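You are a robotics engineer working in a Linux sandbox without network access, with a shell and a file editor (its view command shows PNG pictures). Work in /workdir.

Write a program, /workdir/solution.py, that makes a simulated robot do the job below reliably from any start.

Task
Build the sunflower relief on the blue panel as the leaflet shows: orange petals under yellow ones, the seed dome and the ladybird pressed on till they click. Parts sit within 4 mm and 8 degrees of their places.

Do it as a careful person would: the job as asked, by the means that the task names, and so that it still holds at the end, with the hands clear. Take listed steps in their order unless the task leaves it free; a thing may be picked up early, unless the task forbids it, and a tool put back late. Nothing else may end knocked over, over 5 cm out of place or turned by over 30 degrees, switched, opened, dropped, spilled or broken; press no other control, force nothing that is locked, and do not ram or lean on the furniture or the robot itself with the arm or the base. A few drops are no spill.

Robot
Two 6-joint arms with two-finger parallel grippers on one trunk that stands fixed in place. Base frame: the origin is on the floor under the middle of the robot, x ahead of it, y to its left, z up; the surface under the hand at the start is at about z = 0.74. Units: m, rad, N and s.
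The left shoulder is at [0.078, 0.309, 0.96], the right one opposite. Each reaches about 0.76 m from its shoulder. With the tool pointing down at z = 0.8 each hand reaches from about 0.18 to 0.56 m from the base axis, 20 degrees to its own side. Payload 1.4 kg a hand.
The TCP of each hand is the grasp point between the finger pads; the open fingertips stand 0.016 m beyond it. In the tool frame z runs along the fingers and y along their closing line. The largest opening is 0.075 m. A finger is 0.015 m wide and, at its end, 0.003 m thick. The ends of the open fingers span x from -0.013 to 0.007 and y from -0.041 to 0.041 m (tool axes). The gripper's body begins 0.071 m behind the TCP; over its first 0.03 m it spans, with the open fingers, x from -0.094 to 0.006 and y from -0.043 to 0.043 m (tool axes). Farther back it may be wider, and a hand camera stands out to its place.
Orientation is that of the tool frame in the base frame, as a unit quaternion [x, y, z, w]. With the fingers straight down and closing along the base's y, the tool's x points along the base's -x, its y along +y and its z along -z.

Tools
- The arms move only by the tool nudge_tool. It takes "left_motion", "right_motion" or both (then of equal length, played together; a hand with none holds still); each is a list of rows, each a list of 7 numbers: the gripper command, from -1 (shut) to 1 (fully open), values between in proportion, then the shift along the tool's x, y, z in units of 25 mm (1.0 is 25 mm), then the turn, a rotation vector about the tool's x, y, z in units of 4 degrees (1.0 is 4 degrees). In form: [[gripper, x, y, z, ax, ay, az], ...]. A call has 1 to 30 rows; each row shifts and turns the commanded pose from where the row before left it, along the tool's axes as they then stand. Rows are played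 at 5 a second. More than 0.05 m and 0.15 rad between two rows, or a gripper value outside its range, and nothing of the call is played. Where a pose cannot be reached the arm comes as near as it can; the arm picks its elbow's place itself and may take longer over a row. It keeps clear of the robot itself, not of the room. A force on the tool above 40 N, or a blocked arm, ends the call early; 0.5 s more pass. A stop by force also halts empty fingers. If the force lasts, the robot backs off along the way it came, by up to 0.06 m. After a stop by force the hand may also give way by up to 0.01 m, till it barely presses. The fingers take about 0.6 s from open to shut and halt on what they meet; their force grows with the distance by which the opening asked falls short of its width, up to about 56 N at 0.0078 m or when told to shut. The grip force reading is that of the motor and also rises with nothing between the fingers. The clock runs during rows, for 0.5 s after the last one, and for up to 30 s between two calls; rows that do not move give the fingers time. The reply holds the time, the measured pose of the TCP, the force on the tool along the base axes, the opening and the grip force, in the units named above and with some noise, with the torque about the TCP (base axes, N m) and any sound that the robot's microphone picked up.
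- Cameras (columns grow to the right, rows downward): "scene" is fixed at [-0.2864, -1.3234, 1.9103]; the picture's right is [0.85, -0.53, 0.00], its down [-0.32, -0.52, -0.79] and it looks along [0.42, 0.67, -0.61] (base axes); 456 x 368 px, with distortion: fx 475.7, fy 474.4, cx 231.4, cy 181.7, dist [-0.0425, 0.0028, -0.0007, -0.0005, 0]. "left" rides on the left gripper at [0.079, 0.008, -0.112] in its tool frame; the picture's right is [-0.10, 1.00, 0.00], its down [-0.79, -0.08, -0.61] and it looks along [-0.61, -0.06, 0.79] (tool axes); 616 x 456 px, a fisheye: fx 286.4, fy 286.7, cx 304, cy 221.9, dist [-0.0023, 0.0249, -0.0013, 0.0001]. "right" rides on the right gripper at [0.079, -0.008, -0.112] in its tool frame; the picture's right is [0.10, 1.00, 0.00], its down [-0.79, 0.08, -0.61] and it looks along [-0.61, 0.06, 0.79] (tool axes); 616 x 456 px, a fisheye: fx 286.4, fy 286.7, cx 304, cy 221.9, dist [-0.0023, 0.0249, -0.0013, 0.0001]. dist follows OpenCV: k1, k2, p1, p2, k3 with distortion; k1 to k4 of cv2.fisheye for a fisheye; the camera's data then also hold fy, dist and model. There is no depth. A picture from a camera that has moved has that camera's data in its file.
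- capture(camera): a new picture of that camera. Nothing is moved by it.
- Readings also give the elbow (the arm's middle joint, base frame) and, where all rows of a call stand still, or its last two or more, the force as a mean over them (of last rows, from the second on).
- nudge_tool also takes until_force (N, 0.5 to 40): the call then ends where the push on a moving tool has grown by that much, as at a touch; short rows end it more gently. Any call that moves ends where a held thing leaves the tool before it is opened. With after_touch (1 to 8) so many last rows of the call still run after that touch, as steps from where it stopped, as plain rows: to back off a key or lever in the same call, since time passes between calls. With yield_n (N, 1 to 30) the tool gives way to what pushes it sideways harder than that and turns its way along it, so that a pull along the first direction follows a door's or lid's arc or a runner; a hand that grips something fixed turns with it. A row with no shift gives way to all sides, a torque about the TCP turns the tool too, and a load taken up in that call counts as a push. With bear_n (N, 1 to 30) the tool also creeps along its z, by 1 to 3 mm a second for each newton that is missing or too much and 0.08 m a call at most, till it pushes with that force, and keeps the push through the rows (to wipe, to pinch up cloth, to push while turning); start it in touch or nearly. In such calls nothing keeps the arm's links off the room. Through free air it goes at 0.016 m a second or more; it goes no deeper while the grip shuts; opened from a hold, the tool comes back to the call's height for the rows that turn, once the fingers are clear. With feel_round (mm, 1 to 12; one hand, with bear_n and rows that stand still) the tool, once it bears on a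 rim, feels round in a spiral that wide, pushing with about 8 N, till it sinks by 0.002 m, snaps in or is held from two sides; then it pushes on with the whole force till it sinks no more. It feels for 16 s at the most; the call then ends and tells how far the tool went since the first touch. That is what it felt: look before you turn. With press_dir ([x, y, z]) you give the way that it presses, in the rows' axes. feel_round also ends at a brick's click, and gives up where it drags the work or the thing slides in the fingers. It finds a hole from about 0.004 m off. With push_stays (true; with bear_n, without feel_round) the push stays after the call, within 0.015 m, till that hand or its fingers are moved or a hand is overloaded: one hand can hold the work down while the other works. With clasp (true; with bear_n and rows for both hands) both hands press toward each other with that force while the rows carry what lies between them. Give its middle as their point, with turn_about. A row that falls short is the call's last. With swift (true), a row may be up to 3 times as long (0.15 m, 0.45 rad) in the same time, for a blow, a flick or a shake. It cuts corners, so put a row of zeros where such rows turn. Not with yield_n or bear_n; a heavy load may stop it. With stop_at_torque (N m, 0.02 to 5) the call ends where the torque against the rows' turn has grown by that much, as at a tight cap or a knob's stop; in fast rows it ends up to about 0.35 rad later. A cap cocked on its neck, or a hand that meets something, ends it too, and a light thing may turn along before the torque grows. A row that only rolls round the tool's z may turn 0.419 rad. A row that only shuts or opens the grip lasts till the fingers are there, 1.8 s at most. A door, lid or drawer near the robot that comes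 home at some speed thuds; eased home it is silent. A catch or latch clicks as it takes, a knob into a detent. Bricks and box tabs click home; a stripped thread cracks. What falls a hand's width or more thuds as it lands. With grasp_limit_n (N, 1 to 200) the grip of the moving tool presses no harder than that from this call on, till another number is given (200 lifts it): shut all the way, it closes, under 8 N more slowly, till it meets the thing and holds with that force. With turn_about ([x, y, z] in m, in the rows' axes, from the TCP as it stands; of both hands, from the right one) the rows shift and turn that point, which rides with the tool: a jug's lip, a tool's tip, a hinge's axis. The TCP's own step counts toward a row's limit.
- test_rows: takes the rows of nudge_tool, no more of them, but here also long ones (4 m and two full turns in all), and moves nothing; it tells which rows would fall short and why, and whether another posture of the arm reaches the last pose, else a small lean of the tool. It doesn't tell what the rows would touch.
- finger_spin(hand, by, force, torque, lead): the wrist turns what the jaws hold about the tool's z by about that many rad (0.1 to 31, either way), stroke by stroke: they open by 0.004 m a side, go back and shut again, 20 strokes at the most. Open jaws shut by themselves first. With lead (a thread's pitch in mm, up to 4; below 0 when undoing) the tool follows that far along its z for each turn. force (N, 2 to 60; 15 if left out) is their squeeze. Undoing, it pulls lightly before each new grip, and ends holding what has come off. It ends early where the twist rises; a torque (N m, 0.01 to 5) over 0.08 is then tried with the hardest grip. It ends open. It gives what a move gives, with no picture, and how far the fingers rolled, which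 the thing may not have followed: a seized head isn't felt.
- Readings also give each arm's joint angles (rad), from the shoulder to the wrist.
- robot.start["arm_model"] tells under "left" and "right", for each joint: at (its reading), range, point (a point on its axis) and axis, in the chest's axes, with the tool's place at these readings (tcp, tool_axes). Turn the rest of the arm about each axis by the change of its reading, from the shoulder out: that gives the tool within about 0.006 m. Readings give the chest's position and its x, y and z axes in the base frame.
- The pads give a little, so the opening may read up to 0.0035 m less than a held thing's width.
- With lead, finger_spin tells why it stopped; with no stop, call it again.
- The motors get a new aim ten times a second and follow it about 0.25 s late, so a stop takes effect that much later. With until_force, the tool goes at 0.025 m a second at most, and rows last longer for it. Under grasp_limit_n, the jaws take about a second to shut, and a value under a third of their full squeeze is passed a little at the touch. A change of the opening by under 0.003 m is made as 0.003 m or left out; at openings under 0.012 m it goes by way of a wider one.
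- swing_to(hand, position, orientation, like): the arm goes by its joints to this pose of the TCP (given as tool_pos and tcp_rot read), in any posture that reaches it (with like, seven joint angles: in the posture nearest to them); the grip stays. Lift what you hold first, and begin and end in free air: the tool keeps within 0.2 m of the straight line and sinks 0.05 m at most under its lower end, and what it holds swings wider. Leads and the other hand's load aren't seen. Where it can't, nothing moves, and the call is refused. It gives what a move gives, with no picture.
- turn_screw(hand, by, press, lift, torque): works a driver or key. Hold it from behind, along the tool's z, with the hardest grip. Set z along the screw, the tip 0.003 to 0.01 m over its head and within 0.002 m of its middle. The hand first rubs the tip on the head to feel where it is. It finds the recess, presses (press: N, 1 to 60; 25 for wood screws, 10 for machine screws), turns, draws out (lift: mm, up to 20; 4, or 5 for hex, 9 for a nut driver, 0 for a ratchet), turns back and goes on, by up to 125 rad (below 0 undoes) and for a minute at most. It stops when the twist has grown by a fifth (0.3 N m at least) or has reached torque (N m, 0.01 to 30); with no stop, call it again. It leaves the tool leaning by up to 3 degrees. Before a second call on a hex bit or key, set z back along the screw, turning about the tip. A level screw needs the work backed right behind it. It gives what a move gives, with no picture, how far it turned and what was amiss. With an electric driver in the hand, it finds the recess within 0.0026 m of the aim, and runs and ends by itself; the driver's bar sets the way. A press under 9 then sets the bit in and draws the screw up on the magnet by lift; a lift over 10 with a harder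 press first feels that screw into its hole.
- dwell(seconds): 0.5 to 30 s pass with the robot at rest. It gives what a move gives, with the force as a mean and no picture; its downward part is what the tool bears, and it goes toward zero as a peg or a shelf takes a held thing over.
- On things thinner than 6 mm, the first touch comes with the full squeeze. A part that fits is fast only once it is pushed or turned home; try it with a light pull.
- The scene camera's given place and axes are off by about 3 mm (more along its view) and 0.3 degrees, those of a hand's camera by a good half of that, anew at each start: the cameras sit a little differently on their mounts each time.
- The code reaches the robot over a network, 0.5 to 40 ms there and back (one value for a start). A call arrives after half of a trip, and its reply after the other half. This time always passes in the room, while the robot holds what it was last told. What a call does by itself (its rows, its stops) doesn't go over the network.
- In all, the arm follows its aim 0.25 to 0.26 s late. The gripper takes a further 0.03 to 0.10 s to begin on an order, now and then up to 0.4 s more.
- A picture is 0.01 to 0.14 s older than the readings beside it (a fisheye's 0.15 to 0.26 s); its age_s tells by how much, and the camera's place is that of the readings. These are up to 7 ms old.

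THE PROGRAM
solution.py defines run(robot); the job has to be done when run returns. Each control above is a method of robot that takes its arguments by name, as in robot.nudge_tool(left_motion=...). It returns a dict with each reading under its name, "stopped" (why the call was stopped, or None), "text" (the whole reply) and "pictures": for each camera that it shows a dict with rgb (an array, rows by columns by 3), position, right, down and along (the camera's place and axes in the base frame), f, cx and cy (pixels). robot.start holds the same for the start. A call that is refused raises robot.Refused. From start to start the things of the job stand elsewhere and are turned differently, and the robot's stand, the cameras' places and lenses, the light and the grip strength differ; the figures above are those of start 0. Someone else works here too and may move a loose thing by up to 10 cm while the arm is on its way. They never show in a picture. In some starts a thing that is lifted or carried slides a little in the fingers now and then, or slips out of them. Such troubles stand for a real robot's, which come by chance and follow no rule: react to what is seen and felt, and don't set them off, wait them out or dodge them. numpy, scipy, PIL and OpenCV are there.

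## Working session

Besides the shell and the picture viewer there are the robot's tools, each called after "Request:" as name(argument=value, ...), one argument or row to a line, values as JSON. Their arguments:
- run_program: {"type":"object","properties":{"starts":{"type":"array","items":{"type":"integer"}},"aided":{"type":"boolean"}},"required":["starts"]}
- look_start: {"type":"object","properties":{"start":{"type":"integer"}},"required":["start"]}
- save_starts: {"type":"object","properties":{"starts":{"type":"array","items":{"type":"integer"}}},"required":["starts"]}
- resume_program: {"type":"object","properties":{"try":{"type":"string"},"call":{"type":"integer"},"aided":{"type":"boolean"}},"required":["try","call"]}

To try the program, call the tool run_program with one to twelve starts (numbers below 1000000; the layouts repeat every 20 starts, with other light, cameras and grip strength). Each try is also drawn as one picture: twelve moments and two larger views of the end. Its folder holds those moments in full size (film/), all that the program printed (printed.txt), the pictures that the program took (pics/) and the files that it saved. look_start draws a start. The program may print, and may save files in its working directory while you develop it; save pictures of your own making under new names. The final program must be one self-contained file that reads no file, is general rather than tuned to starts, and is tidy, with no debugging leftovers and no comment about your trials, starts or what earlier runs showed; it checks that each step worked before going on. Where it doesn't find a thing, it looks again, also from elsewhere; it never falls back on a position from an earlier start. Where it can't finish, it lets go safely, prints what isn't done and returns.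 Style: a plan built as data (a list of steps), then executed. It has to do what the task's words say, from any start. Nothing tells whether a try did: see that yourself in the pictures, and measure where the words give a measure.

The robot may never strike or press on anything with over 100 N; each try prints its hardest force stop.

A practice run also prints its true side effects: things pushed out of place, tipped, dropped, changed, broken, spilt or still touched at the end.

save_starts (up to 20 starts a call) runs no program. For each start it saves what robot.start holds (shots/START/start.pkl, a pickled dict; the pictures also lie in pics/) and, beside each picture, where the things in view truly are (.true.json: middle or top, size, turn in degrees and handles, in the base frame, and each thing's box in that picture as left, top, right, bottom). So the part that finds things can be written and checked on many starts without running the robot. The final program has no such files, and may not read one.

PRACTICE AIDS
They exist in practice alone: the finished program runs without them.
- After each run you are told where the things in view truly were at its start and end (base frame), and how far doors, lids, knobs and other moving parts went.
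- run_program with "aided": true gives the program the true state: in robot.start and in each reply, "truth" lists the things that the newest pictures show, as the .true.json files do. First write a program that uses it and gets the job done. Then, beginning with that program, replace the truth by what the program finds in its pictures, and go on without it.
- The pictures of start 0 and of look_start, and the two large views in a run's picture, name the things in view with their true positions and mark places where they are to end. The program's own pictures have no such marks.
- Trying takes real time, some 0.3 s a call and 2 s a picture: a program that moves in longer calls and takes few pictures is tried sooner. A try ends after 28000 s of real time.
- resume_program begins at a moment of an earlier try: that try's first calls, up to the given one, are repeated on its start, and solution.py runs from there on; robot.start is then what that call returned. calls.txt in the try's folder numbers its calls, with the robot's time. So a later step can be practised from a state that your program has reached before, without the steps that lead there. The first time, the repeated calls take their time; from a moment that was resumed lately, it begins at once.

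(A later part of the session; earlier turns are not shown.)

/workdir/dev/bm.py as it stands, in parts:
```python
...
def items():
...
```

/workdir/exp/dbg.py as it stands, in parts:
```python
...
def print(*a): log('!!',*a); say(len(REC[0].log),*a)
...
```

```bash
cd /workdir && sed -n 1,30p solution.py; grep -n "^def \|^class \|    def " solution.py | sed -n '95,220p'; sed -n 40,75p runs/029_start25115/calls.txt | tr '\n' ';'; echo; sed -n 108,130p runs/029_start26116/calls.txt | tr '\n' ';'
```

```text
"""Builds the sunflower relief with two arms, guided by the hand cameras.

Lengths are in mm, poses are 4x4 matrices in the base frame. Every thing has a model made of convex
solids; its pose is found by laying the model's outline on the edges in a picture.
"""
from collections import Counter, namedtuple
from functools import lru_cache
from itertools import product

import cv2
import numpy as np
from scipy.optimize import linprog
from scipy.spatial import ConvexHull
from scipy.spatial.transform import Rotation

DEG = np.pi / 180


# ---------------------------------------------------------------- geometry

def frame(rot=np.eye(3), pos=(0, 0, 0)):
    pose = np.eye(4)
    pose[:3, :3], pose[:3, 3] = rot, pos
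    return pose


def turn(vector):
    return cv2.Rodrigues(np.array(vector, float))[0]


765:    def row(self, aim):
769:    def call(self, control, **arguments):
775:    def play(self, rows, rest):
786:    def give(self, pose, force):
792:    def move(self, *poses, stride=30.0, lag=0.0, force=(0, 0, 0), rest=2):
797:    def feel_round(self):
805:    def set_opening(self, opening):
809:    def restate_aim(self):
815:    def look(self):
820:    def register(self, view):
829:class Thing:
835:    def __init__(self, kind, pose, astray=False):
838:    def reluctance(self, way):
842:    def matches(self, kind, pose, gate):
846:    def clashes(self, other):
859:def check_part(view, kind, guess, others, sigma=spread(6, 6, 3, 0.7, 0.7, 15), support=0.65):
866:    def merit(fit):
874:def by_pattern(view, fit, others):
882:class Bench:
885:    def __init__(self, arms):
891:    def scene(self, view, panel=None):
894:    def add_to_relief(self, kind, pose):
898:    def track_panel(self, view, guess, others=(), reaches=(12, 7, 4, 2, 2)):
902:    def follow_panel(self, view, guess, others=()):
910:    def search_panel(self, view, others=()):
918:    def find_panel(self, view, others=(), gate=10):
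928:    def enter_panel(self, pose):
932:    def search_parts(self, view, plan, others):
938:    def note(self, view, thing, fit):
944:    def enter(self, view, kind, fit, gate=12):
954:    def strike_off(self, thing):
959:    def weed(self, first=None):
967:    def observe(self, view, panel):
975:    def find_stray(self, view, panel, kind):
998:    def likeliest(self, kind):
1001:    def beyond_kit(self, pose):
1005:    def at_hand(self, kind):
1010:    def calibrate(self, rounds=3):
1038:    def calibrate_lens(self, arm):
1050:    def balance(self, arm):
1058:    def study(self, views):
1089:    def known(self):
1097:    def map_clutter(self):
1114:class Terrain:
1117:    def __init__(self, bench, but=None):
1128:    def cells(points):
1132:    def read(image, points):
1136:    def overlap(self, points):
1140:    def settle(self, kind, pose):
1147:    def free_spots(self, kind, area, margin):
1173:def cheapest(options):
1177:def dearer(option, extra):
1181:def strain(arm, tool):
1191:def hold(arm, grip, width, pose, terrain, gaps=GAPS):
1207:def grazing(grip):
1212:def outward(arm, pose):
1216:class Planner:
1219:    def __init__(self, bench, kind, seats):
1224:    def holds(self, pose, terrain, gaps=GAPS):
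1229:    def seatings(self):
1236:    def spots(self):
1245:    def relayings(self, seatings):
1254:    def touches(self, thing, terrain):
1272:    def drags(self, thing, terrain):
1275:        def outlook(bearing, length):
1297:    def shifts(self):
1312:    def next_move(self):
1323:        def carries(action, leaves):
1341:    def set_down(self, held):
1348:def over(arm, pose, height, radius=np.inf):
1361:def route(arm, terrain, goal, load):
1369:    def risk(pose):
1411:class Builder:
1412:    def __init__(self, robot):
1422:    def survey(self):
1440:    def travel(self, arm, goal, kind=None):
1451:    def park(self):
1456:    def look_round(self):
1463:    def search(self, kind, near):
1479:    def approach(self, thing, take, height):
1505:    def pick(self, thing, take):
1523:    def check_hold(self, view, kind, others):
1538:    def let_go(self, opening):
1548:    def lay_down(self, kind, leave):
1561:    def sight(self, kind, goal):
1575:    def hover(self, step, goal):
1592:    def thread(self, step, goal):
1616:    def is_on(self, step, goal):
1620:    def inspect(self, kind, goal):
1634:    def press(self, step, goal, seat):
1659:    def secure(self, step, goal, seat):
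1673:    def seat(self, step, move):
1685:    def confirm(self, step, move):
1695:    def shift(self, step, move):
1712:    def relay(self, step, move):
1716:    def drag(self, step, move):
1734:    def recover(self, kind):
1751:    def do(self, step, seats):
1782:    def withdraw(self, kind):
1793:def run(robot):
40 79.3 s nudge_tool;41 82.6 s nudge_tool;42 84.6 s nudge_tool;43 86.1 s nudge_tool;44 86.1 s capture;45 92.3 s nudge_tool;46 93.9 s nudge_tool;47 101.1 s nudge_tool;48 103.0 s nudge_tool;49 103.0 s capture;50 105.0 s nudge_tool;51 105.1 s capture;52 108.1 s nudge_tool;53 109.4 s nudge_tool;54 110.6 s nudge_tool;55 111.9 s nudge_tool;56 111.9 s capture;57 119.0 s nudge_tool;58 120.0 s nudge_tool;59 120.0 s capture;60 122.5 s nudge_tool;61 123.7 s nudge_tool;62 125.0 s nudge_tool;63 126.1 s nudge_tool;64 127.0 s nudge_tool;65 128.4 s nudge_tool;66 128.4 s capture;67 131.0 s nudge_tool;68 135.3 s nudge_tool;69 135.3 s capture;70 138.6 s nudge_tool;71 139.9 s nudge_tool;72 141.0 s nudge_tool;73 142.6 s nudge_tool;74 142.6 s capture;75 147.3 s nudge_tool;
108 162.8 s nudge_tool;109 164.3 s nudge_tool;110 164.3 s capture;111 170.8 s nudge_tool;112 172.5 s nudge_tool;113 172.6 s capture;114 174.8 s nudge_tool;115 174.8 s capture;116 176.4 s nudge_tool;117 176.4 s capture;118 178.2 s nudge_tool;119 178.2 s capture;120 180.0 s nudge_tool;121 180.0 s capture;122 181.7 s nudge_tool;123 183.3 s nudge_tool;124 183.4 s capture;125 184.8 s nudge_tool;126 185.9 s nudge_tool;127 187.0 s nudge_tool;128 188.1 s nudge_tool;129 189.2 s nudge_tool;130 190.5 s nudge_tool;
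```

```bash
cd /workdir && python - <<'E'
import cv2,glob,numpy as np
def load(f,w=456): 
    im=cv2.imread(f); im=cv2.resize(im,(w,int(456*w/616)),interpolation=cv2.INTER_AREA); im=(255*(im/255)**.7).astype(np.uint8); cv2.putText(im,f.split('/')[1][-5:]+' '+f.split('/')[-1],(4,16),0,.5,(255,0,255),2); return im
def sel(d,lo,hi): return [f for f in sorted(glob.glob(d+'/pics/*.png'),key=lambda f:int(f.split('/')[-1].split('_')[0])) if lo<=int(f.split('/')[-1].split('_')[0])<=hi]
fs=sel('runs/029_start25115',40,75)+sel('runs/029_start26116',109,135)
print(fs)
t=[load(f,440) for f in fs][:16]
while len(t)%4: t.append(t[0]*0)
cv2.imwrite('v/a.png',np.vstack([np.hstack(t[i:i+4]) for i in range(0,len(t),4)]))
E
```

```text
['runs/029_start25115/pics/040_left.png', 'runs/029_start25115/pics/047_right.png', 'runs/029_start25115/pics/056_right.png', 'runs/029_start25115/pics/063_left.png', 'runs/029_start25115/pics/065_left.png', 'runs/029_start25115/pics/071_left.png', 'runs/029_start25115/pics/075_left.png', 'runs/029_start26116/pics/109_right.png', 'runs/029_start26116/pics/113_right.png', 'runs/029_start26116/pics/123_right.png', 'runs/029_start26116/pics/127_right.png', 'runs/029_start26116/pics/133_right.png']
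```

View /workdir/v/a.png

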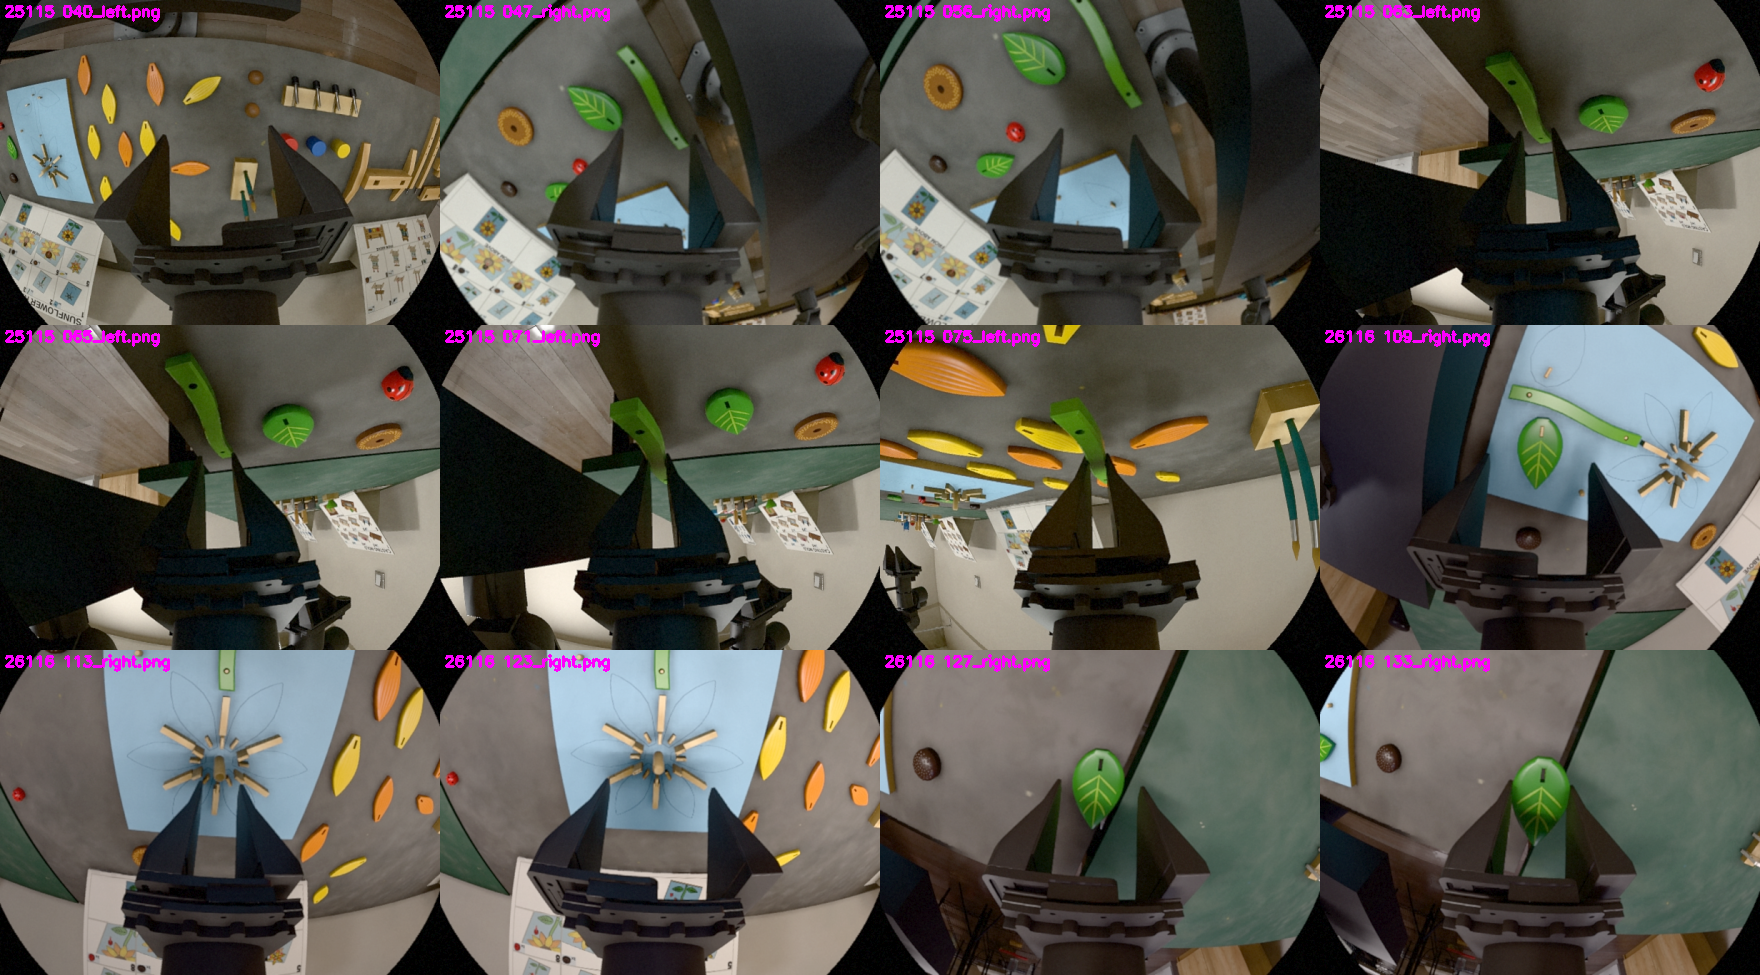

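```bash
cd /workdir && sed -n 1155,1803p solution.py
```

```text
        for yaw in range(0, kind.symmetry or 1, 20):
            clear = self.read(room, places[:, None] + apply(flat(yaw=yaw), outline)[:, :2]).min(1) >= margin
            yield from (flat(x, y, TABLE_Z, yaw) for x, y in places[clear])


# ---------------------------------------------------------------- choosing moves and routes

# A way for an arm to hold a part at a pose. grip: the tool's pose in the part's frame. seat: where it is seated, if so.
Hold = namedtuple('Hold', 'cost arm grip width pose opening seat', defaults=[0, None])
# action: the builder's method that takes the thing from one hold to the other. way: the number of the arm and the grip.
Move = namedtuple('Move', 'cost action thing way take leave')

GAPS, SNUG, SHUT = (8, 6, 4, 2.5), (2.5,), (0.1,)  # beside each open finger: to take a part, to leave it, to press
BEARINGS = range(0, 360, 30)
PIN_GRIP, PIN_WIDTH = FLOWER @ flat(z=22), 10.1
RAKES = ((0, 35, 0), (0, 45, 0), (0, 45, 60), (0, 55, 90), (0, 60, 90), (20, 50, 70), (-20, 50, 70))  # turn, pitch and roll


def cheapest(options):
    return min(options, key=lambda option: option.cost)


def dearer(option, extra):
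    return option._replace(cost=option.cost + extra)


def strain(arm, tool):
    """How awkward a pose of the tool is for the joints; infinite if they can't take it and rise from it."""
    above = raised(tool, 30)
    room = min(arm.room(tool), arm.room(above))
    if room < 0.05:
        return np.inf
    joints = arm.readings(above)
    return 2 * max(0, 0.25 - room) + max(0, 0.8 - joints[2]) + 0.05 * abs(joints[5]) + (180 - tilt_of(tool)) / 150


def hold(arm, grip, width, pose, terrain, gaps=GAPS):
    """The hold with the widest of the gaps that there is room for, and its cost."""
    tool, options = pose @ grip, [Hold(np.inf, arm, grip, width, pose)]
    cost = strain(arm, tool)
    for gap in gaps if cost < np.inf else ():
        opening = min(width + 2 * gap, FULL_OPENING)
        depth = terrain.overlap(apply(tool, hand_points(opening))) - 2.5
        if tool[0, 3] < 340:
            depth = max(depth, *(arm.intrusion(raised(tool, height), hand_balls(opening)) for height in (0, 30)))
        if depth < 12:
            options.append(Hold(cost + 0.3 * (gaps[0] / gap - 1) + (depth > 0) * (4 + depth / 4), arm, grip, width, pose, opening))
        if depth <= 0:
            break
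    return cheapest(options)


def grazing(grip):
    """The cost of a grip from which the hand's camera sees the part at a low angle."""
    return (max(0, np.arcsin(-grip[2, 0]) / DEG - 8) / 24) ** 3


def outward(arm, pose):
    return np.r_[unit(pose[:2, 3] - arm.root[:2]), 0]


class Planner:
    """Chooses the next move toward filling these seats: straight in, by way of a free spot, or a drag into reach."""

    def __init__(self, bench, kind, seats):
        self.bench, self.kind, self.seats = bench, kind, seats
        self.stray = next((thing for thing in bench.at_hand(kind) if thing.astray), None)
        self.terrain = Terrain(bench, but=self.stray)

    def holds(self, pose, terrain, gaps=GAPS):
        """For each arm and grip, the best hold of the part at this pose."""
        return [cheapest(hold(arm, *grip, pose @ turned, terrain, gaps) for turned in self.kind.turns)
                for arm, grip in product(self.bench.arms, self.kind.grips)]

    def seatings(self):
        """For each arm and grip, the best seat."""
        options = [[dearer(option, seat.reluctance(way) + grazing(option.grip))._replace(seat=seat)
                    for way, option in enumerate(self.holds(self.bench.panel.pose @ seat.pose, self.terrain, SNUG))]
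                   for seat in self.seats]
        return [cheapest(same_way) for same_way in zip(*options)]

    def spots(self):
        """A sample of the poses at which a part can be laid down."""
        for margin in (20, 12, 6):
            spots = list(self.terrain.free_spots(self.kind, self.bench.kit_area, margin))
            picked = np.random.default_rng(0).permutation(len(spots))[:200 // len(self.kind.turns)]
            yield from (spots[i] for i in picked)
            if len(spots) > 40:
                return

    def relayings(self, seatings):
        """For each arm and grip, the best spot to lay the part down at, counting its way on to a seat."""
        options = [[dearer(option, np.inf) for option in seatings]]
        for spot in self.spots():
            holds = self.holds(spot, self.terrain)
            onward = min(take.cost + leave.cost for take, leave in zip(holds, seatings))
            options.append([dearer(option, 1 + onward) for option in holds])
        return [cheapest(same_way) for same_way in zip(*options)]

    def touches(self, thing, terrain):
        """Holds with shut fingers, their pads on the part or their tips behind it, and the bearings they can pull it at."""
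        kind, body = self.kind, apply(thing.pose, self.kind.points)
        for arm, along in product(self.bench.arms, np.linspace(-0.7, 0.7, 5) * kind.radius):
            out = outward(arm, thing.pose)
            heading, point = np.arctan2(out[1], out[0]), apply(thing.pose, [along, 0, 0])
            styles = [(attitude(heading + yaw * DEG, pitch * DEG, 0, 0), point + [0, 0, kind.height], 0, BEARINGS)
                      for yaw, pitch in product(range(-120, 121, 30), (-20, 0, 20, 35, 45)) if kind.height < 10]
            for bearing in (bearing for bearing in BEARINGS if flat(yaw=bearing)[:3, 0] @ out < -0.15):
                ahead, aside, _ = ((body - point) @ flat(yaw=bearing)[:3, :3]).T
                depth = -ahead[abs(aside) < 6].min(initial=0)
                behind = point + apply(flat(yaw=bearing), [-depth - 7, 0, 3])
                styles += [(attitude(heading + yaw * DEG, pitch * DEG, 0, side * roll * DEG), behind, depth / 25, [bearing])
                           for (yaw, pitch, roll), side in product(RAKES, (1, -1)) if roll or side > 0]
            for rot, tip, cost, bearings in styles:
                touch = hold(arm, inv(thing.pose) @ fingertip_at(rot, tip, 1), 0, thing.pose, terrain, SHUT)
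                yield dearer(touch, cost + abs(along) / 20), bearings

    def drags(self, thing, terrain):
        """Drags that leave the thing easier to take."""
        @lru_cache(None)
        def outlook(bearing, length):
            """Where the thing gets to, and the cost of what it bumps into and of taking it there."""
            poses = [flat(*apply(flat(yaw=bearing), [part, 0, 0])) @ thing.pose for part in range(length, 0, -20)]
            depths = np.array([terrain.overlap(apply(pose, self.kind.underside * [1.1, 1.3, 1])) for pose in poses])
            near, far = sorted(np.linalg.norm(poses[0][:2, 3] - arm.root[:2]) for arm in self.bench.arms)
            prospect = min(cheapest(self.holds(poses[0], terrain)).cost, 3 + max(0, near - 540) / 25 + (far - near) / 80)
            return poses[0], prospect + (depths > 2).sum() + length / 500 if depths.max() < 10 else np.inf

        touches = [(dearer(touch, thing.reluctance(-1 - i)), -1 - i, bearings)
                   for i, (touch, bearings) in enumerate(self.touches(thing, terrain)) if touch.cost < np.inf]
        touches.sort(key=lambda entry: entry[0].cost)
        for touch, way, bearings in touches[:12] + touches[12:120:4]:
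            for bearing in bearings:
                worst = touch.cost
                for length in range(20, 181 if len(bearings) > 1 else 81, 20):
                    pose, cost = outlook(bearing, length)
                    end = hold(touch.arm, touch.grip, 0, pose, terrain, SHUT)
                    worst = max(worst, end.cost)
                    if worst + cost == np.inf:
                        break
                    yield Move(2.5 + worst + cost + (length == 20), 'drag', thing, way, touch, end._replace(cost=cost))

    def shifts(self):
        """Ways to draw the panel along by its middle pin, if it lies so that none of the seats is easy to get at."""
        panel, around = self.bench.panel, Terrain(self.bench, but=self.bench.panel)
        ease = lambda pose: min(cheapest(self.holds(pose @ seat.pose, around, SNUG)).cost for seat in self.seats)
        if ease(panel.pose) < 3:
            return
        take = cheapest(hold(arm, PIN_GRIP @ flat(yaw=yaw) @ tilted, PIN_WIDTH, panel.pose, self.terrain)
                        for arm, yaw, tilted in product(self.bench.arms, BEARINGS, TILTED))
        under = lambda pose: (Terrain.read(around.heights, apply(pose, PANEL.underside[::7])) - TABLE_Z).clip(0)
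        for bearing, length in product(range(0, 360, 45), (25, 40)):
            pose = flat(*apply(flat(yaw=bearing), [length, 0, 0])) @ panel.pose
            bumps = max(0, under(pose).sum() - under(panel.pose).sum()) / 150
            cost = take.cost + strain(take.arm, pose @ take.grip) + ease(pose) + bumps + length / 50
            yield Move(cost + panel.reluctance(0), 'shift', panel, 0, take, take._replace(pose=pose))

    def next_move(self):
        """The best move, or None if there is no part at hand that can be moved."""
        for seat in self.seats if self.stray else ():
            goal = self.bench.panel.pose @ seat.pose
            if self.stray.matches(self.kind, goal, 4) and not seat.tries['confirm']:
                leave = cheapest(self.holds(self.kind.like(goal, self.stray.pose), self.terrain, SNUG))._replace(seat=seat)
                return Move(0, 'confirm', self.stray, 0, leave, leave)
        things = [self.stray] if self.stray else self.bench.at_hand(self.kind)[:len(self.seats)]
        terrains = {thing: Terrain(self.bench, but=thing) for thing in things}
        takes = {thing: self.holds(thing.pose, terrain) for thing, terrain in terrains.items()}

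        def carries(action, leaves):
            return [Move(take.cost + leave.cost + thing.reluctance(way), action, thing, way, take, leave)
                    for thing in takes for way, (take, leave) in enumerate(zip(takes[thing], leaves))]

        if not takes:
            return None
        seatings = self.seatings()
        move, least = cheapest(carries('seat', seatings)), cheapest(seatings).cost
        shift = min(self.shifts(), key=lambda shift: shift.cost, default=None) if least > 3 else None
        if shift and shift.cost < min(least, 12):
            return shift
        if move.cost > least + 1.2:
            move = cheapest([move, *carries('relay', self.relayings(seatings))])
        for thing in things:
            if move.cost > least + 3.5:
                move = cheapest([move, *(dearer(drag, least) for drag in self.drags(thing, terrains[thing]))])
        return move if move.cost < 30 else None

    def set_down(self, held):
        """The best hold near by at which to lay down a part that is held so."""
        options = [hold(held.arm, held.grip, held.width, spot @ turned, self.terrain)
                   for spot in self.spots() for turned in self.kind.turns]
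        return cheapest([dearer(held, np.inf), *(dearer(option, apart(option.pose, held.arm.pose) / 300) for option in options)])


def over(arm, pose, height, radius=np.inf):
    """The pose lifted till the TCP is that high, drawn in to the radius or as the arm needs, and eased off the limits."""
    out, elbow = outward(arm, pose), min(0.5, arm.readings(pose)[2])
    beyond = max(0, (pose[:3, 3] - arm.root) @ out - radius)
    lifted = flat(*(-beyond * out[:2]), max(0, height - pose[2, 3])) @ pose
    for _ in range(50):
        if arm.readings(lifted)[2] >= elbow:
            break
        lifted = flat(*(-3 * out)) @ lifted
    margin = np.clip(arm.room(pose), 0.03, 0.1)
    return arm.posed(arm.readings(lifted).clip(LOWEST + margin, HIGHEST - margin))


def route(arm, terrain, goal, load):
    """Poses that take the tool, with a load made of these points, up, across and down to the goal."""
    start, ways, opening = arm.pose, [], round(arm.opening)
    points, balls = np.vstack([hand_points(opening), load]), np.vstack([hand_balls(opening), level(load, 15)])
    if np.linalg.norm(untwist(inv(start) @ goal) * [1, 1, 1, 100, 100, 100]) < 25:
        return [goal]
    near, wide = cv2.dilate(terrain.heights, square(3)), cv2.dilate(terrain.wary, square(15)) + 20

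    def risk(pose):
        """Counts most where the arm would touch or fall short, a little where it comes close."""
        elbow, wrist, _ = arm.links(arm.joints(pose))
        body = np.vstack([apply(pose, points), np.linspace(elbow, wrist, 8) - [0, 0, 50]])
        touch, close = ((terrain.read(heights, body) - body[:, 2]).max() for heights in (near, wide))
        lacks = np.clip([touch, close, arm.intrusion(pose, balls), 1000 * (0.01 - arm.room(pose))], 0, 20)
        return lacks @ [10, 0.5, 10, 10]

    for height, radius in product((825, 850, 900, 940, 980), (np.inf, 430, 320, 250)):
        way = [over(arm, start, height), over(arm, start, height, radius), over(arm, goal, height, radius), over(arm, goal, height)]
        way = [*(way[::3] if radius == np.inf else way), goal]
        legs = [sum(map(risk, arm.path(a, arm.joints(b), 15))) for a, b in zip([start, *way], way)]
        ways.append((sum(legs) + (height - 825) / 10 + (radius < np.inf) * 10, way))
        if not any(legs[1:-1]):
            break
    return min(ways, key=lambda entry: entry[0])[1]


# ---------------------------------------------------------------- the job

# seats: the parts' poses in the panel's frame. peg: how far what they go on stands above the seat.
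Step = namedtuple('Step', 'kind seats peg clicks')
PLAN = [
    Step(STEM, [flat(-83.08, 0)], 7.2, False),
    Step(LEAF, [at @ flat(-LEAF.slot) for at in LEAF_TABS], 8, False),
    Step(ORANGE_PETAL, [FLOWER @ flat(yaw=yaw) @ flat(53) for yaw in range(30, 360, 60)], 8, False),
    Step(YELLOW_PETAL, [FLOWER @ flat(yaw=yaw) @ flat(53, 0, 9.1) for yaw in range(0, 360, 60)], 8, False),
    Step(RING, [FLOWER @ flat(z=17.2)], 17.3, False),
    Step(DOME, [FLOWER @ flat(z=25.4)], 9, True),
    Step(LADYBIRD, [LADYBIRD_PIN], 6.85, True),
]

# Postures as Arm.posture takes them.
SURVEY = {
    'right': ((-55, 260, 890, 0, 8, -10), (-25, 300, 890, 0, -8, 10), (-25, 440, 890, 15, -8, -25), (5, 430, 900, 15, 0, 30),
              (5, 290, 860, -5, -8, -10), (35, 340, 890, 5, 8, 40), (35, 460, 900, 20, 8, 30), (-5, 380, 910, 8, 0, -15)),
    'left': ((-10, 480, 980, 22, 0, -10), (-30, 500, 970, 22, -8, -10), (-50, 450, 940, 12, 8, -40), (-45, 330, 940, 0, -8, -30),
             (-40, 240, 960, -10, 0, 0), (-25, 380, 960, 8, 8, 20), (-5, 290, 980, 5, 0, 10), (10, 240, 980, -10, 0, 0)),
}
PARKED = {'right': (-35, 270, 900), 'left': (40, 270, 980)}


class Builder:
    def __init__(self, robot):
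        self.arms = [Arm(robot, side) for side in SURVEY]
        self.bench = Bench(self.arms)
        self.arm = None  # the one that is at work
        self.held = None  # its hold, while it has a part
        self.anchor = None  # the grip as it was taken or was last seen to have slid to
        self.panel = None  # the panel's pose as its last picture had it
< truncated lines 265-343 >
...        thing, expected, pose = found, pose, kind.like(fit.pose, pose)
            pose = pose if thing.astray else levelled(pose, pose[2, 3])
            if apart(pose, expected) < 6 and abs(yaw_of(inv(expected) @ pose)) < 10:
                return thing, pose @ take.grip
            if strain(arm, pose @ take.grip) == np.inf:
                break
        raise Trouble(f'the {kind.name} is hard to get at')

    def pick(self, thing, take):
        arm, kind = take.arm, thing.kind
        arm.opening, self.arms[0].clicked, self.arms[1].clicked = take.opening, False, False
        thing, tool = self.approach(thing, take, 25)
        lag = 0.7 * arm.lag
        arm.move(raised(tool, 11), raised(tool, -4), stride=8, lag=lag, rest=3)
        if arm.pose[2, 3] > tool[2, 3] + 5:
            raise Trouble(f'the fingers met something beside the {kind.name}')
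        arm.set_opening(0)
        if abs(arm.width + 1 - take.width) > 3:
            raise Trouble(f'the fingers hold {arm.width:.0f} mm, which is no {kind.name}')
        self.held, self.anchor = take, take.grip
        self.bench.strike_off(thing)
        arm.move(raised(tool, 15), stride=10, lag=lag, rest=0)
        arm.move(over(arm, tool, 825), lag=lag)
        view = arm.look()
        self.check_hold(view, kind, self.bench.scene(view))

    def check_hold(self, view, kind, others):
        """Measures how the part lies in the fingers."""
        if abs(self.arm.width + 1 - self.held.width) > 6:
            raise Trouble(f'the {kind.name} has slipped from the fingers')
        expected = view.tool @ inv(self.anchor)
        fit = view.fit(kind.model, expected, others, spread(1.5, 0.5, 1, 1, 2, 2), (7, 4, 2, 2))
        if fit.support < 0.75:
            slides = [twist([x, 0, z, 0, pitch * DEG, 0]) for x, z, pitch in product((-6, 0, 6), (-3, 0), (-12, 0, 12))]
            fits = [view.fit(kind.model, expected @ slide, others, spread(4, 1, 3, 1, 8, 4), (7, 4, 2, 2)) for slide in slides]
            slid = max(fits, key=lambda fit: fit.support * fit.count)
            if slid.support > max(0.7, fit.support + 0.15) and slid.count > max(20, 1.2 * fit.count):
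                fit, self.anchor = slid, inv(kind.like(slid.pose, expected)) @ view.tool
        if fit.support > 0.5:
            self.held = self.held._replace(grip=inv(kind.like(fit.pose, expected)) @ view.tool)

    def let_go(self, opening):
        """Eases off, opens the fingers and rises clear."""
        arm, tool = self.arm, self.arm.pose
        arm.move(tool)
        arm.set_opening(opening)
        self.held = None
        arm.move(raised(tool, 20), stride=10, rest=0)
        arm.move(over(arm, tool, tool[2, 3] + 45), stride=15, rest=0)
        arm.set_opening(FULL_OPENING)

    def lay_down(self, kind, leave):
        arm, tool = self.arm, leave.pose @ self.held.grip
        self.travel(arm, raised(tool, 25), kind)
        view = arm.look()
        self.check_hold(view, kind, self.bench.scene(view))
        tool = leave.pose @ self.held.grip
        arm.move(raised(tool, 8), raised(tool, -5), stride=6, lag=0.7 * arm.lag, rest=3)
        self.let_go(leave.opening)
        self.bench.loose.append(Thing(kind, leave.pose))
        self.look_round()

    # -------- seating parts

    def sight(self, kind, goal):
        """One picture of the panel and the held part; gives how far the part's sockets are off their goal."""
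        view = self.arm.look()
        part = [(kind.model, view.tool @ inv(self.held.grip))]
        fit = self.bench.follow_panel(view, self.panel, part) or self.bench.search_panel(view, part)
        if fit is None:
            raise Trouble('the panel is not seen')
        self.panel = fit.pose
        self.check_hold(view, kind, self.bench.scene(view, self.panel))
        miss = apply(inv(self.panel @ goal) @ view.tool @ inv(self.held.grip), kind.sockets) - kind.sockets
        if abs(miss[:, :2]).max() > 15:
            raise Trouble('the panel has moved')
        return miss

    def hover(self, step, goal):
        """Carries the part to above its goal, wherever the panel proves to be."""
        arm, kind, height = self.arm, step.kind, max(step.peg + 20, 44 - goal[2, 3])
        self.panel = self.bench.panel.pose
        for _ in range(4):
            if hold(arm, self.held.grip, self.held.width, self.panel @ goal, Terrain(self.bench), SNUG).cost == np.inf:
                break
            self.travel(arm, raised(self.panel @ goal @ self.held.grip, height), kind)
            view = arm.look()
            expected, self.panel = self.panel, self.bench.find_panel(view, [(kind.model, view.tool @ inv(self.held.grip))])
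            if self.panel is None:
                raise Trouble('the panel is not seen')
            self.check_hold(view, kind, self.bench.scene(view, self.panel))
            if apart(expected @ goal, self.panel @ goal) < 10:
                return
        raise Trouble(f'the {kind.name} can not be seated in this hold')

    def thread(self, step, goal):
        """Lines the part up over its peg and lowers it; tells whether it went on."""
        arm, kind, peg = self.arm, step.kind, step.peg
        tool = lambda height: raised(self.panel @ goal @ self.held.grip, height)
        lag = 0.7 * arm.lag
        for _ in range(3):
            arm.move(tool(peg + 19), tool(peg + 13), stride=6, lag=lag)
            lag = arm.lag
            if abs(self.sight(kind, goal)[:, :2]).max() < 3.5:
                break
        for _ in range(4):
            arm.move(tool(peg + 9), tool(peg + 3), stride=5, lag=lag)
            if abs(self.sight(kind, goal)[:, :2]).max() < 0.7:
                break
            lag = (lag + arm.lag) / 2
        lag = arm.lag
        arm.move(tool(peg - 5), stride=2.5, lag=lag, rest=1)
        arm.move(tool(peg - 5), stride=2.5, lag=lag, force=(0, 0, -4), rest=3)
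        if self.is_on(step, goal):
            arm.move(tool(0), stride=3, lag=lag, force=(0, 0, -3), rest=3)
            return True
        arm.feel_round()
        return self.is_on(step, goal)

    def is_on(self, step, goal):
        miss = self.sight(step.kind, goal)
        return miss[:, 2].max() < step.peg - 3.2 and abs(miss[:, :2]).max() < 4

    def inspect(self, kind, goal):
        """The pose in the panel's frame of a part that has been left on its peg."""
        view = self.arm.look()
        self.panel = self.bench.find_panel(view, [(kind.model, self.panel @ goal)])
        if self.panel is None:
            raise Trouble('the panel is not seen')
        others = self.bench.scene(view, self.panel)
        fit = view.fit(kind.model, self.panel @ goal, others, spread(2, 2, 3, 3, 3, 4), (7, 4, 2, 2))
        fit = by_pattern(view, fit, others) if kind is LADYBIRD else fit
        off = inv(self.panel @ goal) @ kind.like(fit.pose, self.panel @ goal)
        if fit.support < 0.45 or np.hypot(*off[:2, 3]) > 3.5 or abs(yaw_of(off)) > 5.5:
            raise Trouble(f'the {kind.name} is not on its peg')
        return goal @ off

    def press(self, step, goal, seat):
        """Presses on top of the part with the fingertips: lightly, or till it clicks."""
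        kind, terrain = step.kind, Terrain(self.bench)
        top = apply(goal, [kind.slot / 2, 0, kind.height])
        options = [hold(self.arm, flat(*top, yaw) @ tilted, 4, self.panel, terrain, SHUT)
                   for yaw in range(0, 360, 30) for tilted in TILTED]
        way = min(range(len(options)), key=lambda i: options[i].cost + seat.tries[-1 - i])
        seat.tries[-1 - way] += 1
        arm, grip = self.arm, options[way].grip
        self.travel(arm, raised(self.panel @ grip, 30))
        self.inspect(kind, goal)
        if apart(arm.pose, self.panel @ grip) > 15:
            return
        arm.opening, tool, lag = 4, self.panel @ grip, 0.7 * arm.lag
        arm.move(raised(tool, 12), raised(tool, 5), stride=5, lag=lag, rest=3)
        lag = arm.lag
        arm.move(raised(tool, -2), stride=3, lag=lag, rest=0)
        for force in (4, 10, 16, 22, 28, 34) if step.clicks else (4, 8):
            arm.move(tool, stride=4, lag=lag, force=(0, 0, -force), rest=3)
            if arm.clicked or apart(arm.pose, tool) > 6:
                break
        arm.move(tool, raised(tool, 20), stride=10, rest=0)
        arm.move(over(arm, tool, tool[2, 3] + 35), stride=15, rest=0)
        arm.set_opening(FULL_OPENING)

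    def secure(self, step, goal, seat):
        """Sees to it that a part on its peg is home; gives its pose in the panel's frame."""
        for presses in range(4):
            if step.clicks and any(arm.clicked for arm in self.arms):
                return goal
            pose = self.inspect(step.kind, goal)
            proud = apply(inv(goal) @ pose, step.kind.sockets)[:, 2].max() > 2.5 or tilt_of(pose) > 4
            if not step.clicks and (presses > 1 or not proud):
                return pose
            self.press(step, goal, seat)
        raise Trouble(f'the {step.kind.name} did not click')

    # -------- the moves

    def seat(self, step, move):
        kind, seat = step.kind, move.leave.seat
        goal = inv(self.bench.panel.pose) @ move.leave.pose
        self.pick(move.thing, move.take)
        seat.tries[move.way] += 1
        self.hover(step, goal)
        if not any(self.thread(step, goal) for _ in range(3)):
            raise Trouble(f'the {kind.name} does not go on')
        self.let_go(move.leave.opening)
        self.bench.add_to_relief(kind, levelled(self.secure(step, goal, seat), goal[2, 3]))
        return seat

    def confirm(self, step, move):
        """Deals with a part that proves to be on its seat already."""
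        leave, goal = move.leave, inv(self.bench.panel.pose) @ move.leave.pose
        leave.seat.tries['confirm'] += 1
        leave.arm.opening, self.panel = FULL_OPENING, self.bench.panel.pose
        self.travel(leave.arm, over(leave.arm, leave.pose @ leave.grip, goal[2, 3] + PANEL_Z + 60))
        self.bench.strike_off(move.thing)
        self.bench.add_to_relief(step.kind, levelled(self.secure(step, goal, leave.seat), goal[2, 3]))
        return leave.seat

    def shift(self, step, move):
        arm, take, panel = move.take.arm, move.take, move.thing
        arm.opening = take.opening
        self.travel(arm, raised(take.pose @ take.grip, 28))
        self.look_round()
        if self.panel is None or self.bench.panel is not panel:
            raise Trouble('the panel is not where it was seen')
        tool, shift, lag = self.panel @ take.grip, move.leave.pose[:3, 3] - take.pose[:3, 3], 0.7 * arm.lag
        arm.move(raised(tool, 14), tool, stride=7, lag=lag, rest=3)
        arm.set_opening(take.width - 5)
        if abs(arm.width + 1 - take.width) > 3:
            raise Trouble("the fingers missed the panel's pin")
        arm.move(frame(pos=shift) @ tool, stride=4, lag=arm.lag, force=3 * unit(shift), rest=3)
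        self.bench.enter_panel(arm.pose @ inv(take.grip))
        self.let_go(take.opening)
        self.look_round()

    def relay(self, step, move):
        self.pick(move.thing, move.take)
        self.lay_down(step.kind, move.leave)

    def drag(self, step, move):
        arm, take = move.take.arm, move.take
        arm.opening = 50
        thing, tool = self.approach(move.thing, take, 65)
        shift = move.leave.pose[:3, 3] - take.pose[:3, 3]
        way = [frame(pos=share * shift) @ tool for share in np.linspace(0, 1, 5)]
        arm.opening = 0
        arm.move(over(arm, tool, tool[2, 3] + 30), raised(tool, 12), stride=8, rest=3)
        lag = 0.7 * arm.lag
        arm.move(raised(tool, -2), stride=5, lag=lag)
        self.bench.strike_off(thing)
        arm.move(tool, stride=5, lag=lag, force=(0, 0, -4))
        arm.move(*way, stride=8, force=2 * unit(shift) - [0, 0, 4.3], rest=3)
        end = arm.pose
        arm.move(end, raised(end, 25), over(arm, end, end[2, 3] + 65), stride=15, rest=0)
        arm.set_opening(50)
        self.look_round()

    def recover(self, kind):
        """After trouble: lifts the hand clear, lays down what it still holds, and looks."""
        arm = self.arm
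        if self.held and arm.width < self.held.width - 8:
            self.held = None
        if not self.held and arm.opening < arm.width:
            arm.set_opening(arm.width + 5)
        lifted = over(arm, arm.pose, 825)
        off_body = flat(max(0, 8 + arm.intrusion(lifted, hand_balls(FULL_OPENING))))
        arm.move(off_body @ raised(arm.pose, 20), off_body @ lifted, stride=15)
        arm.restate_aim()
        if self.held:
            self.lay_down(kind, Planner(self.bench, kind, []).set_down(self.held))
        else:
            arm.set_opening(FULL_OPENING)
            self.look_round()

    def do(self, step, seats):
        """Fills the step's seats, striking each one off the list."""
        kind, bench = step.kind, self.bench
        looks, troubled = self.search(kind, bench.panel.pose), False
        for _ in range(50 + 10 * len(seats)):
            try:
                if troubled:
                    self.recover(kind)
                    looks, troubled = self.search(kind, self.arm.pose), False
                    if self.panel is None:
                        next(self.search(kind, bench.panel.pose), False)
                bench.calibrate(1)
                bench.weed()
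                bench.map_clutter()
                if len(bench.at_hand(kind)) < len(seats) and next(looks, False):
                    continue
                move = Planner(bench, kind, seats).next_move()
                if move is None and next(looks, False):
                    continue
                if move is None:
                    return
                move.thing.tries[move.way] += 1
                filled = getattr(self, move.action)(step, move)
                seats[:] = [seat for seat in seats if seat is not filled]
                if not seats:
                    return
                looks = self.search(kind, move.leave.pose) if move.action != 'seat' else looks
            except Trouble as trouble:
                print(f'{trouble}; looking again')
                troubled = True

    def withdraw(self, kind):
        """Lays down what is still held and takes the hands clear."""
        for attempt in range(3):
            try:
                if self.arm and (attempt or self.held):
                    self.recover(kind)
                return self.park()
            except Trouble as trouble:
                print(trouble)


def run(robot):
    builder = Builder(robot)
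    left = [(step, [Thing(step.kind, pose) for pose in step.seats]) for step in PLAN]
    if builder.survey():
        for step, seats in left:
            builder.do(step, seats)
            if seats:
                break
        builder.withdraw(step.kind)
    missing = [f'{len(seats)} x {step.kind.name}' for step, seats in left if seats]
    print('Not done: ' + ', '.join(missing) if missing else 'The sunflower is built.')
```

```bash
cd /workdir && python - <<'E'
import json,glob
for d,lo,hi in (('runs/029_start25115',38,75),):
    for f in sorted(glob.glob(d+'/pics/*.json'),key=lambda f:int(f.split('/')[-1].split('_')[0])):
        n=int(f.split('/')[-1].split('_')[0])
        if lo<=n<=hi:
            j=json.load(open(f)); print(f.split('/')[-1],{k:v for k,v in j.items() if k in('position','along','time','age_s')})
E
ls runs | sed 's/_start.*//' | sort -u | tr '\n' ' '; ls dev exp
```

```text
038_left.json {'position': [0.2657, 0.3041, 1.0857], 'along': [0.6421, -0.2186, -0.7347], 'age_s': 0.194}
040_left.json {'position': [0.2364, 0.3393, 1.1058], 'along': [0.476, 0.0226, -0.8792], 'age_s': 0.191}
047_right.json {'position': [0.1822, -0.3767, 0.9438], 'along': [0.2964, 0.5649, -0.77], 'age_s': 0.196}
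056_right.json {'position': [0.21, -0.3381, 0.9312], 'along': [0.3163, 0.6092, -0.7272], 'age_s': 0.179}
063_left.json {'position': [0.2382, -0.1758, 0.826], 'along': [-0.1539, -0.9774, -0.1445], 'age_s': 0.195}
065_left.json {'position': [0.2336, -0.1862, 0.8326], 'along': [-0.1622, -0.9771, -0.1372], 'age_s': 0.208}
071_left.json {'position': [0.2279, -0.1838, 0.8544], 'along': [-0.1547, -0.9756, -0.1558], 'age_s': 0.201}
075_left.json {'position': [0.2704, 0.3274, 0.8253], 'along': [0.8294, -0.5333, -0.1659], 'age_s': 0.2}
002 003 004 005 006 007 008 009 010 011 012 013 014 015 016 017 018 019 020 021 022 023 024 025 026 027 028 029 dev:
armcal.py
base0.py
bm.py
bm2.py
cal1.py
cal2.py
cal3.py
cal4.py
cal5.pkl
cal5.py
chk.py
d1.py
d2.py
d3.py
ds.py
ed.py
ends.py
ends2.py
fr.py
fr2.py
fr3.py
g1.py
k1.py
l1.py
l2.py
lb.py
lb2.py
lf.py
lf2.py
lg.py
lib.py
lib_old.py
lib_prev.py
m1.py
m10.py
m11.py
m12.py
m13.py
m14.py
m15.py
m16.py
m17.py
m18.py
m19.py
m2.py
m3.py
m4.py
m5.py
m6.py
m7.py
m8.py
m9.py
mk.py
ortho.npy
ov.py
p1.py
p2.py
p3.py
p4.py
p5.py
p6.py
panelpath.py
parts1.py
pc.py
poses1.pkl
pv.py
q1.py
r1.py
rp.py
s10.py
s9.py
shape.py
small.pkl
small.py
st.py
sv.py
sw.py
sw2.py
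sw3.py
sw4.py
sw5.py
t1.py
t10.py
t11.py
t12.py
t14.py
t15.py
t16.py
t17.py
t2.py
t3.py
t4.py
t5.py
t6.py
t7.py
t8.py
t9.py
tr.py
vis0.py

exp:
dbg.py
e1.py
e10.py
e11.py
e12.py
e2.py
e3.py
e4.py
e5.py
e6.py
e7.py
e8.py
e9.py
final_028.txt
rec.py
```

```bash
cd /workdir && cp solution.py exp/final_029.txt && cat > solution.py <<'E'
def run(robot):
    s = robot.start
    print({k: s.get(k) for k in ('time', 'left_tool_pos', 'right_tool_pos', 'left_width', 'right_width', 'left_ft_force', 'right_ft_force', 'stopped')})
    for camera in ('scene', 'left', 'right'):
        for t in robot.capture(camera=camera).get('truth', []):
            if 'panel' in t['name'] or 'stem' in t['name']:
                print(camera, t['name'], t['centre'], t['yaw'])
E
sed -n 30,70p runs/029_start25115/calls.txt | tr '\n' ';'
```

```text
30 44.2 s nudge_tool;31 44.3 s capture;32 46.0 s nudge_tool;33 46.0 s capture;34 48.2 s nudge_tool;35 67.4 s nudge_tool;36 72.5 s nudge_tool;37 72.5 s capture;38 76.4 s nudge_tool;39 78.2 s nudge_tool;40 79.3 s nudge_tool;41 82.6 s nudge_tool;42 84.6 s nudge_tool;43 86.1 s nudge_tool;44 86.1 s capture;45 92.3 s nudge_tool;46 93.9 s nudge_tool;47 101.1 s nudge_tool;48 103.0 s nudge_tool;49 103.0 s capture;50 105.0 s nudge_tool;51 105.1 s capture;52 108.1 s nudge_tool;53 109.4 s nudge_tool;54 110.6 s nudge_tool;55 111.9 s nudge_tool;56 111.9 s capture;57 119.0 s nudge_tool;58 120.0 s nudge_tool;59 120.0 s capture;60 122.5 s nudge_tool;61 123.7 s nudge_tool;62 125.0 s nudge_tool;63 126.1 s nudge_tool;64 127.0 s nudge_tool;65 128.4 s nudge_tool;66 128.4 s capture;67 131.0 s nudge_tool;68 135.3 s nudge_tool;69 135.3 s capture;70 138.6 s nudge_tool;
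```

Request:
resume_program(
  try="029_start25115",
  call=44,
  aided=true,
)

```text
start 25115: the program ran to its end; ended at 86 s after 3 calls; force stops 0; side effects: none; picture: runs/030_start25115/film.png
truly, at the start (base frame, m): blue relief panel middle [0.417, -0.076, 0.763], turned -88.0 degrees; orange petal middle [0.257, 0.075, 0.745], turned -2.0 degrees; orange petal middle [0.414, 0.157, 0.745], turned 179.0 degrees; orange petal middle [0.449, 0.295, 0.744], turned 98.0 degrees; orange petal middle [0.282, 0.227, 0.745], turned 9.0 degrees; orange petal middle [0.579, 0.153, 0.745], turned 169.0 degrees; orange petal middle [0.518, 0.214, 0.745], turned -4.0 degrees; yellow petal middle [0.318, 0.13, 0.745], turned -178.0 degrees; yellow petal middle [0.29, 0.313, 0.744], turned 129.0 degrees; yellow petal middle [0.401, 0.08, 0.745], turned -3.0 degrees; yellow petal middle [0.391, 0.209, 0.745], turned 2.0 degrees; yellow petal middle [0.525, 0.086, 0.745], turned -11.0 degrees; yellow petal middle [0.632, 0.251, 0.744], turned 15.0 degrees; green leaf middle [0.425, -0.24, 0.744], turned 177.0 degrees; green leaf middle [0.288, -0.331, 0.744], turned -71.0 degrees; flower stem middle [0.225, -0.304, 0.744], turned -177.0 degrees
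truly, at the end (base frame, m): blue relief panel middle [0.417, -0.076, 0.763], turned -88.0 degrees; orange petal middle [0.257, 0.075, 0.745], turned -2.0 degrees; orange petal middle [0.414, 0.157, 0.745], turned 179.0 degrees; orange petal middle [0.449, 0.295, 0.744], turned 98.0 degrees; orange petal middle [0.282, 0.227, 0.745], turned 9.0 degrees; orange petal middle [0.579, 0.153, 0.745], turned 169.0 degrees; orange petal middle [0.518, 0.214, 0.745], turned -4.0 degrees; yellow petal middle [0.318, 0.13, 0.745], turned -178.0 degrees; yellow petal middle [0.29, 0.313, 0.744], turned 129.0 degrees; yellow petal middle [0.401, 0.08, 0.745], turned -3.0 degrees; yellow petal middle [0.391, 0.209, 0.745], turned 2.0 degrees; yellow petal middle [0.525, 0.086, 0.745], turned -11.0 degrees; yellow petal middle [0.632, 0.251, 0.744], turned 15.0 degrees; green leaf middle [0.425, -0.24, 0.744], turned 177.0 degrees; green leaf middle [0.288, -0.331, 0.744], turned -71.0 degrees; flower stem middle [0.225, -0.304, 0.744], turned -177.0 degrees
{'time': 86.1, 'left_tool_pos': [0.2659, 0.4699, 0.9787], 'right_tool_pos': [0.2512, -0.2587, 0.8265], 'left_width': 0.075, 'right_width': 0.0505, 'left_ft_force': [-0.2, -0.2, -0.7], 'right_ft_force': [-0.3, -0.8, -0.9], 'stopped': None}
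scene blue relief panel [0.417, -0.076, 0.763] -88.0
scene flower stem [0.225, -0.304, 0.744] -177.0
left blue relief panel [0.417, -0.076, 0.763] -88.0
left flower stem [0.225, -0.304, 0.744] -177.0
right blue relief panel [0.417, -0.076, 0.763] -88.0
right flower stem [0.225, -0.304, 0.744] -177.0
```

Request:
resume_program(
  try="029_start25115",
  call=49,
  aided=true,
)

```text
start 25115: the program ran to its end; ended at 103 s after 3 calls; force stops 0; side effects: none; picture: runs/031_start25115/film.png
truly, at the start (base frame, m): blue relief panel middle [0.417, -0.076, 0.763], turned -88.0 degrees; orange petal middle [0.257, 0.075, 0.745], turned -2.0 degrees; orange petal middle [0.414, 0.157, 0.745], turned 179.0 degrees; orange petal middle [0.449, 0.295, 0.744], turned 98.0 degrees; orange petal middle [0.282, 0.227, 0.745], turned 9.0 degrees; orange petal middle [0.579, 0.153, 0.745], turned 169.0 degrees; orange petal middle [0.518, 0.214, 0.745], turned -4.0 degrees; yellow petal middle [0.318, 0.13, 0.745], turned -178.0 degrees; yellow petal middle [0.29, 0.313, 0.744], turned 129.0 degrees; yellow petal middle [0.401, 0.08, 0.745], turned -3.0 degrees; yellow petal middle [0.391, 0.209, 0.745], turned 2.0 degrees; yellow petal middle [0.525, 0.086, 0.745], turned -11.0 degrees; yellow petal middle [0.632, 0.251, 0.744], turned 15.0 degrees; green leaf middle [0.425, -0.24, 0.744], turned 177.0 degrees; green leaf middle [0.288, -0.331, 0.744], turned -71.0 degrees; flower stem middle [0.225, -0.304, 0.744], turned -177.0 degrees
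truly, at the end (base frame, m): blue relief panel middle [0.342, -0.056, 0.763], turned -87.0 degrees; orange petal middle [0.579, 0.153, 0.745], turned 169.0 degrees; yellow petal middle [0.632, 0.251, 0.744], turned 15.0 degrees; green leaf middle [0.425, -0.24, 0.744], turned 177.0 degrees; green leaf middle [0.288, -0.331, 0.744], turned -71.0 degrees; flower stem middle [0.225, -0.304, 0.744], turned -177.0 degrees; seed ring middle [0.405, -0.366, 0.744], turned -105.0 degrees; seed dome middle [0.533, -0.291, 0.748], turned 115.0 degrees; red ladybird middle [0.36, -0.268, 0.747], turned -2.0 degrees
{'time': 103.0, 'left_tool_pos': [0.2184, -0.3102, 0.8001], 'right_tool_pos': [0.2868, -0.4597, 0.8966], 'left_width': 0.0206, 'right_width': 0.0505, 'left_ft_force': [0.3, 0.0, 0.0], 'right_ft_force': [-0.5, 0.2, -0.7], 'stopped': None}
scene blue relief panel [0.342, -0.056, 0.763] -87.0
scene flower stem [0.225, -0.304, 0.744] -177.0
left blue relief panel [0.342, -0.056, 0.763] -87.0
left flower stem [0.225, -0.304, 0.744] -177.0
right blue relief panel [0.342, -0.056, 0.763] -87.0
right flower stem [0.225, -0.304, 0.744] -177.0
```

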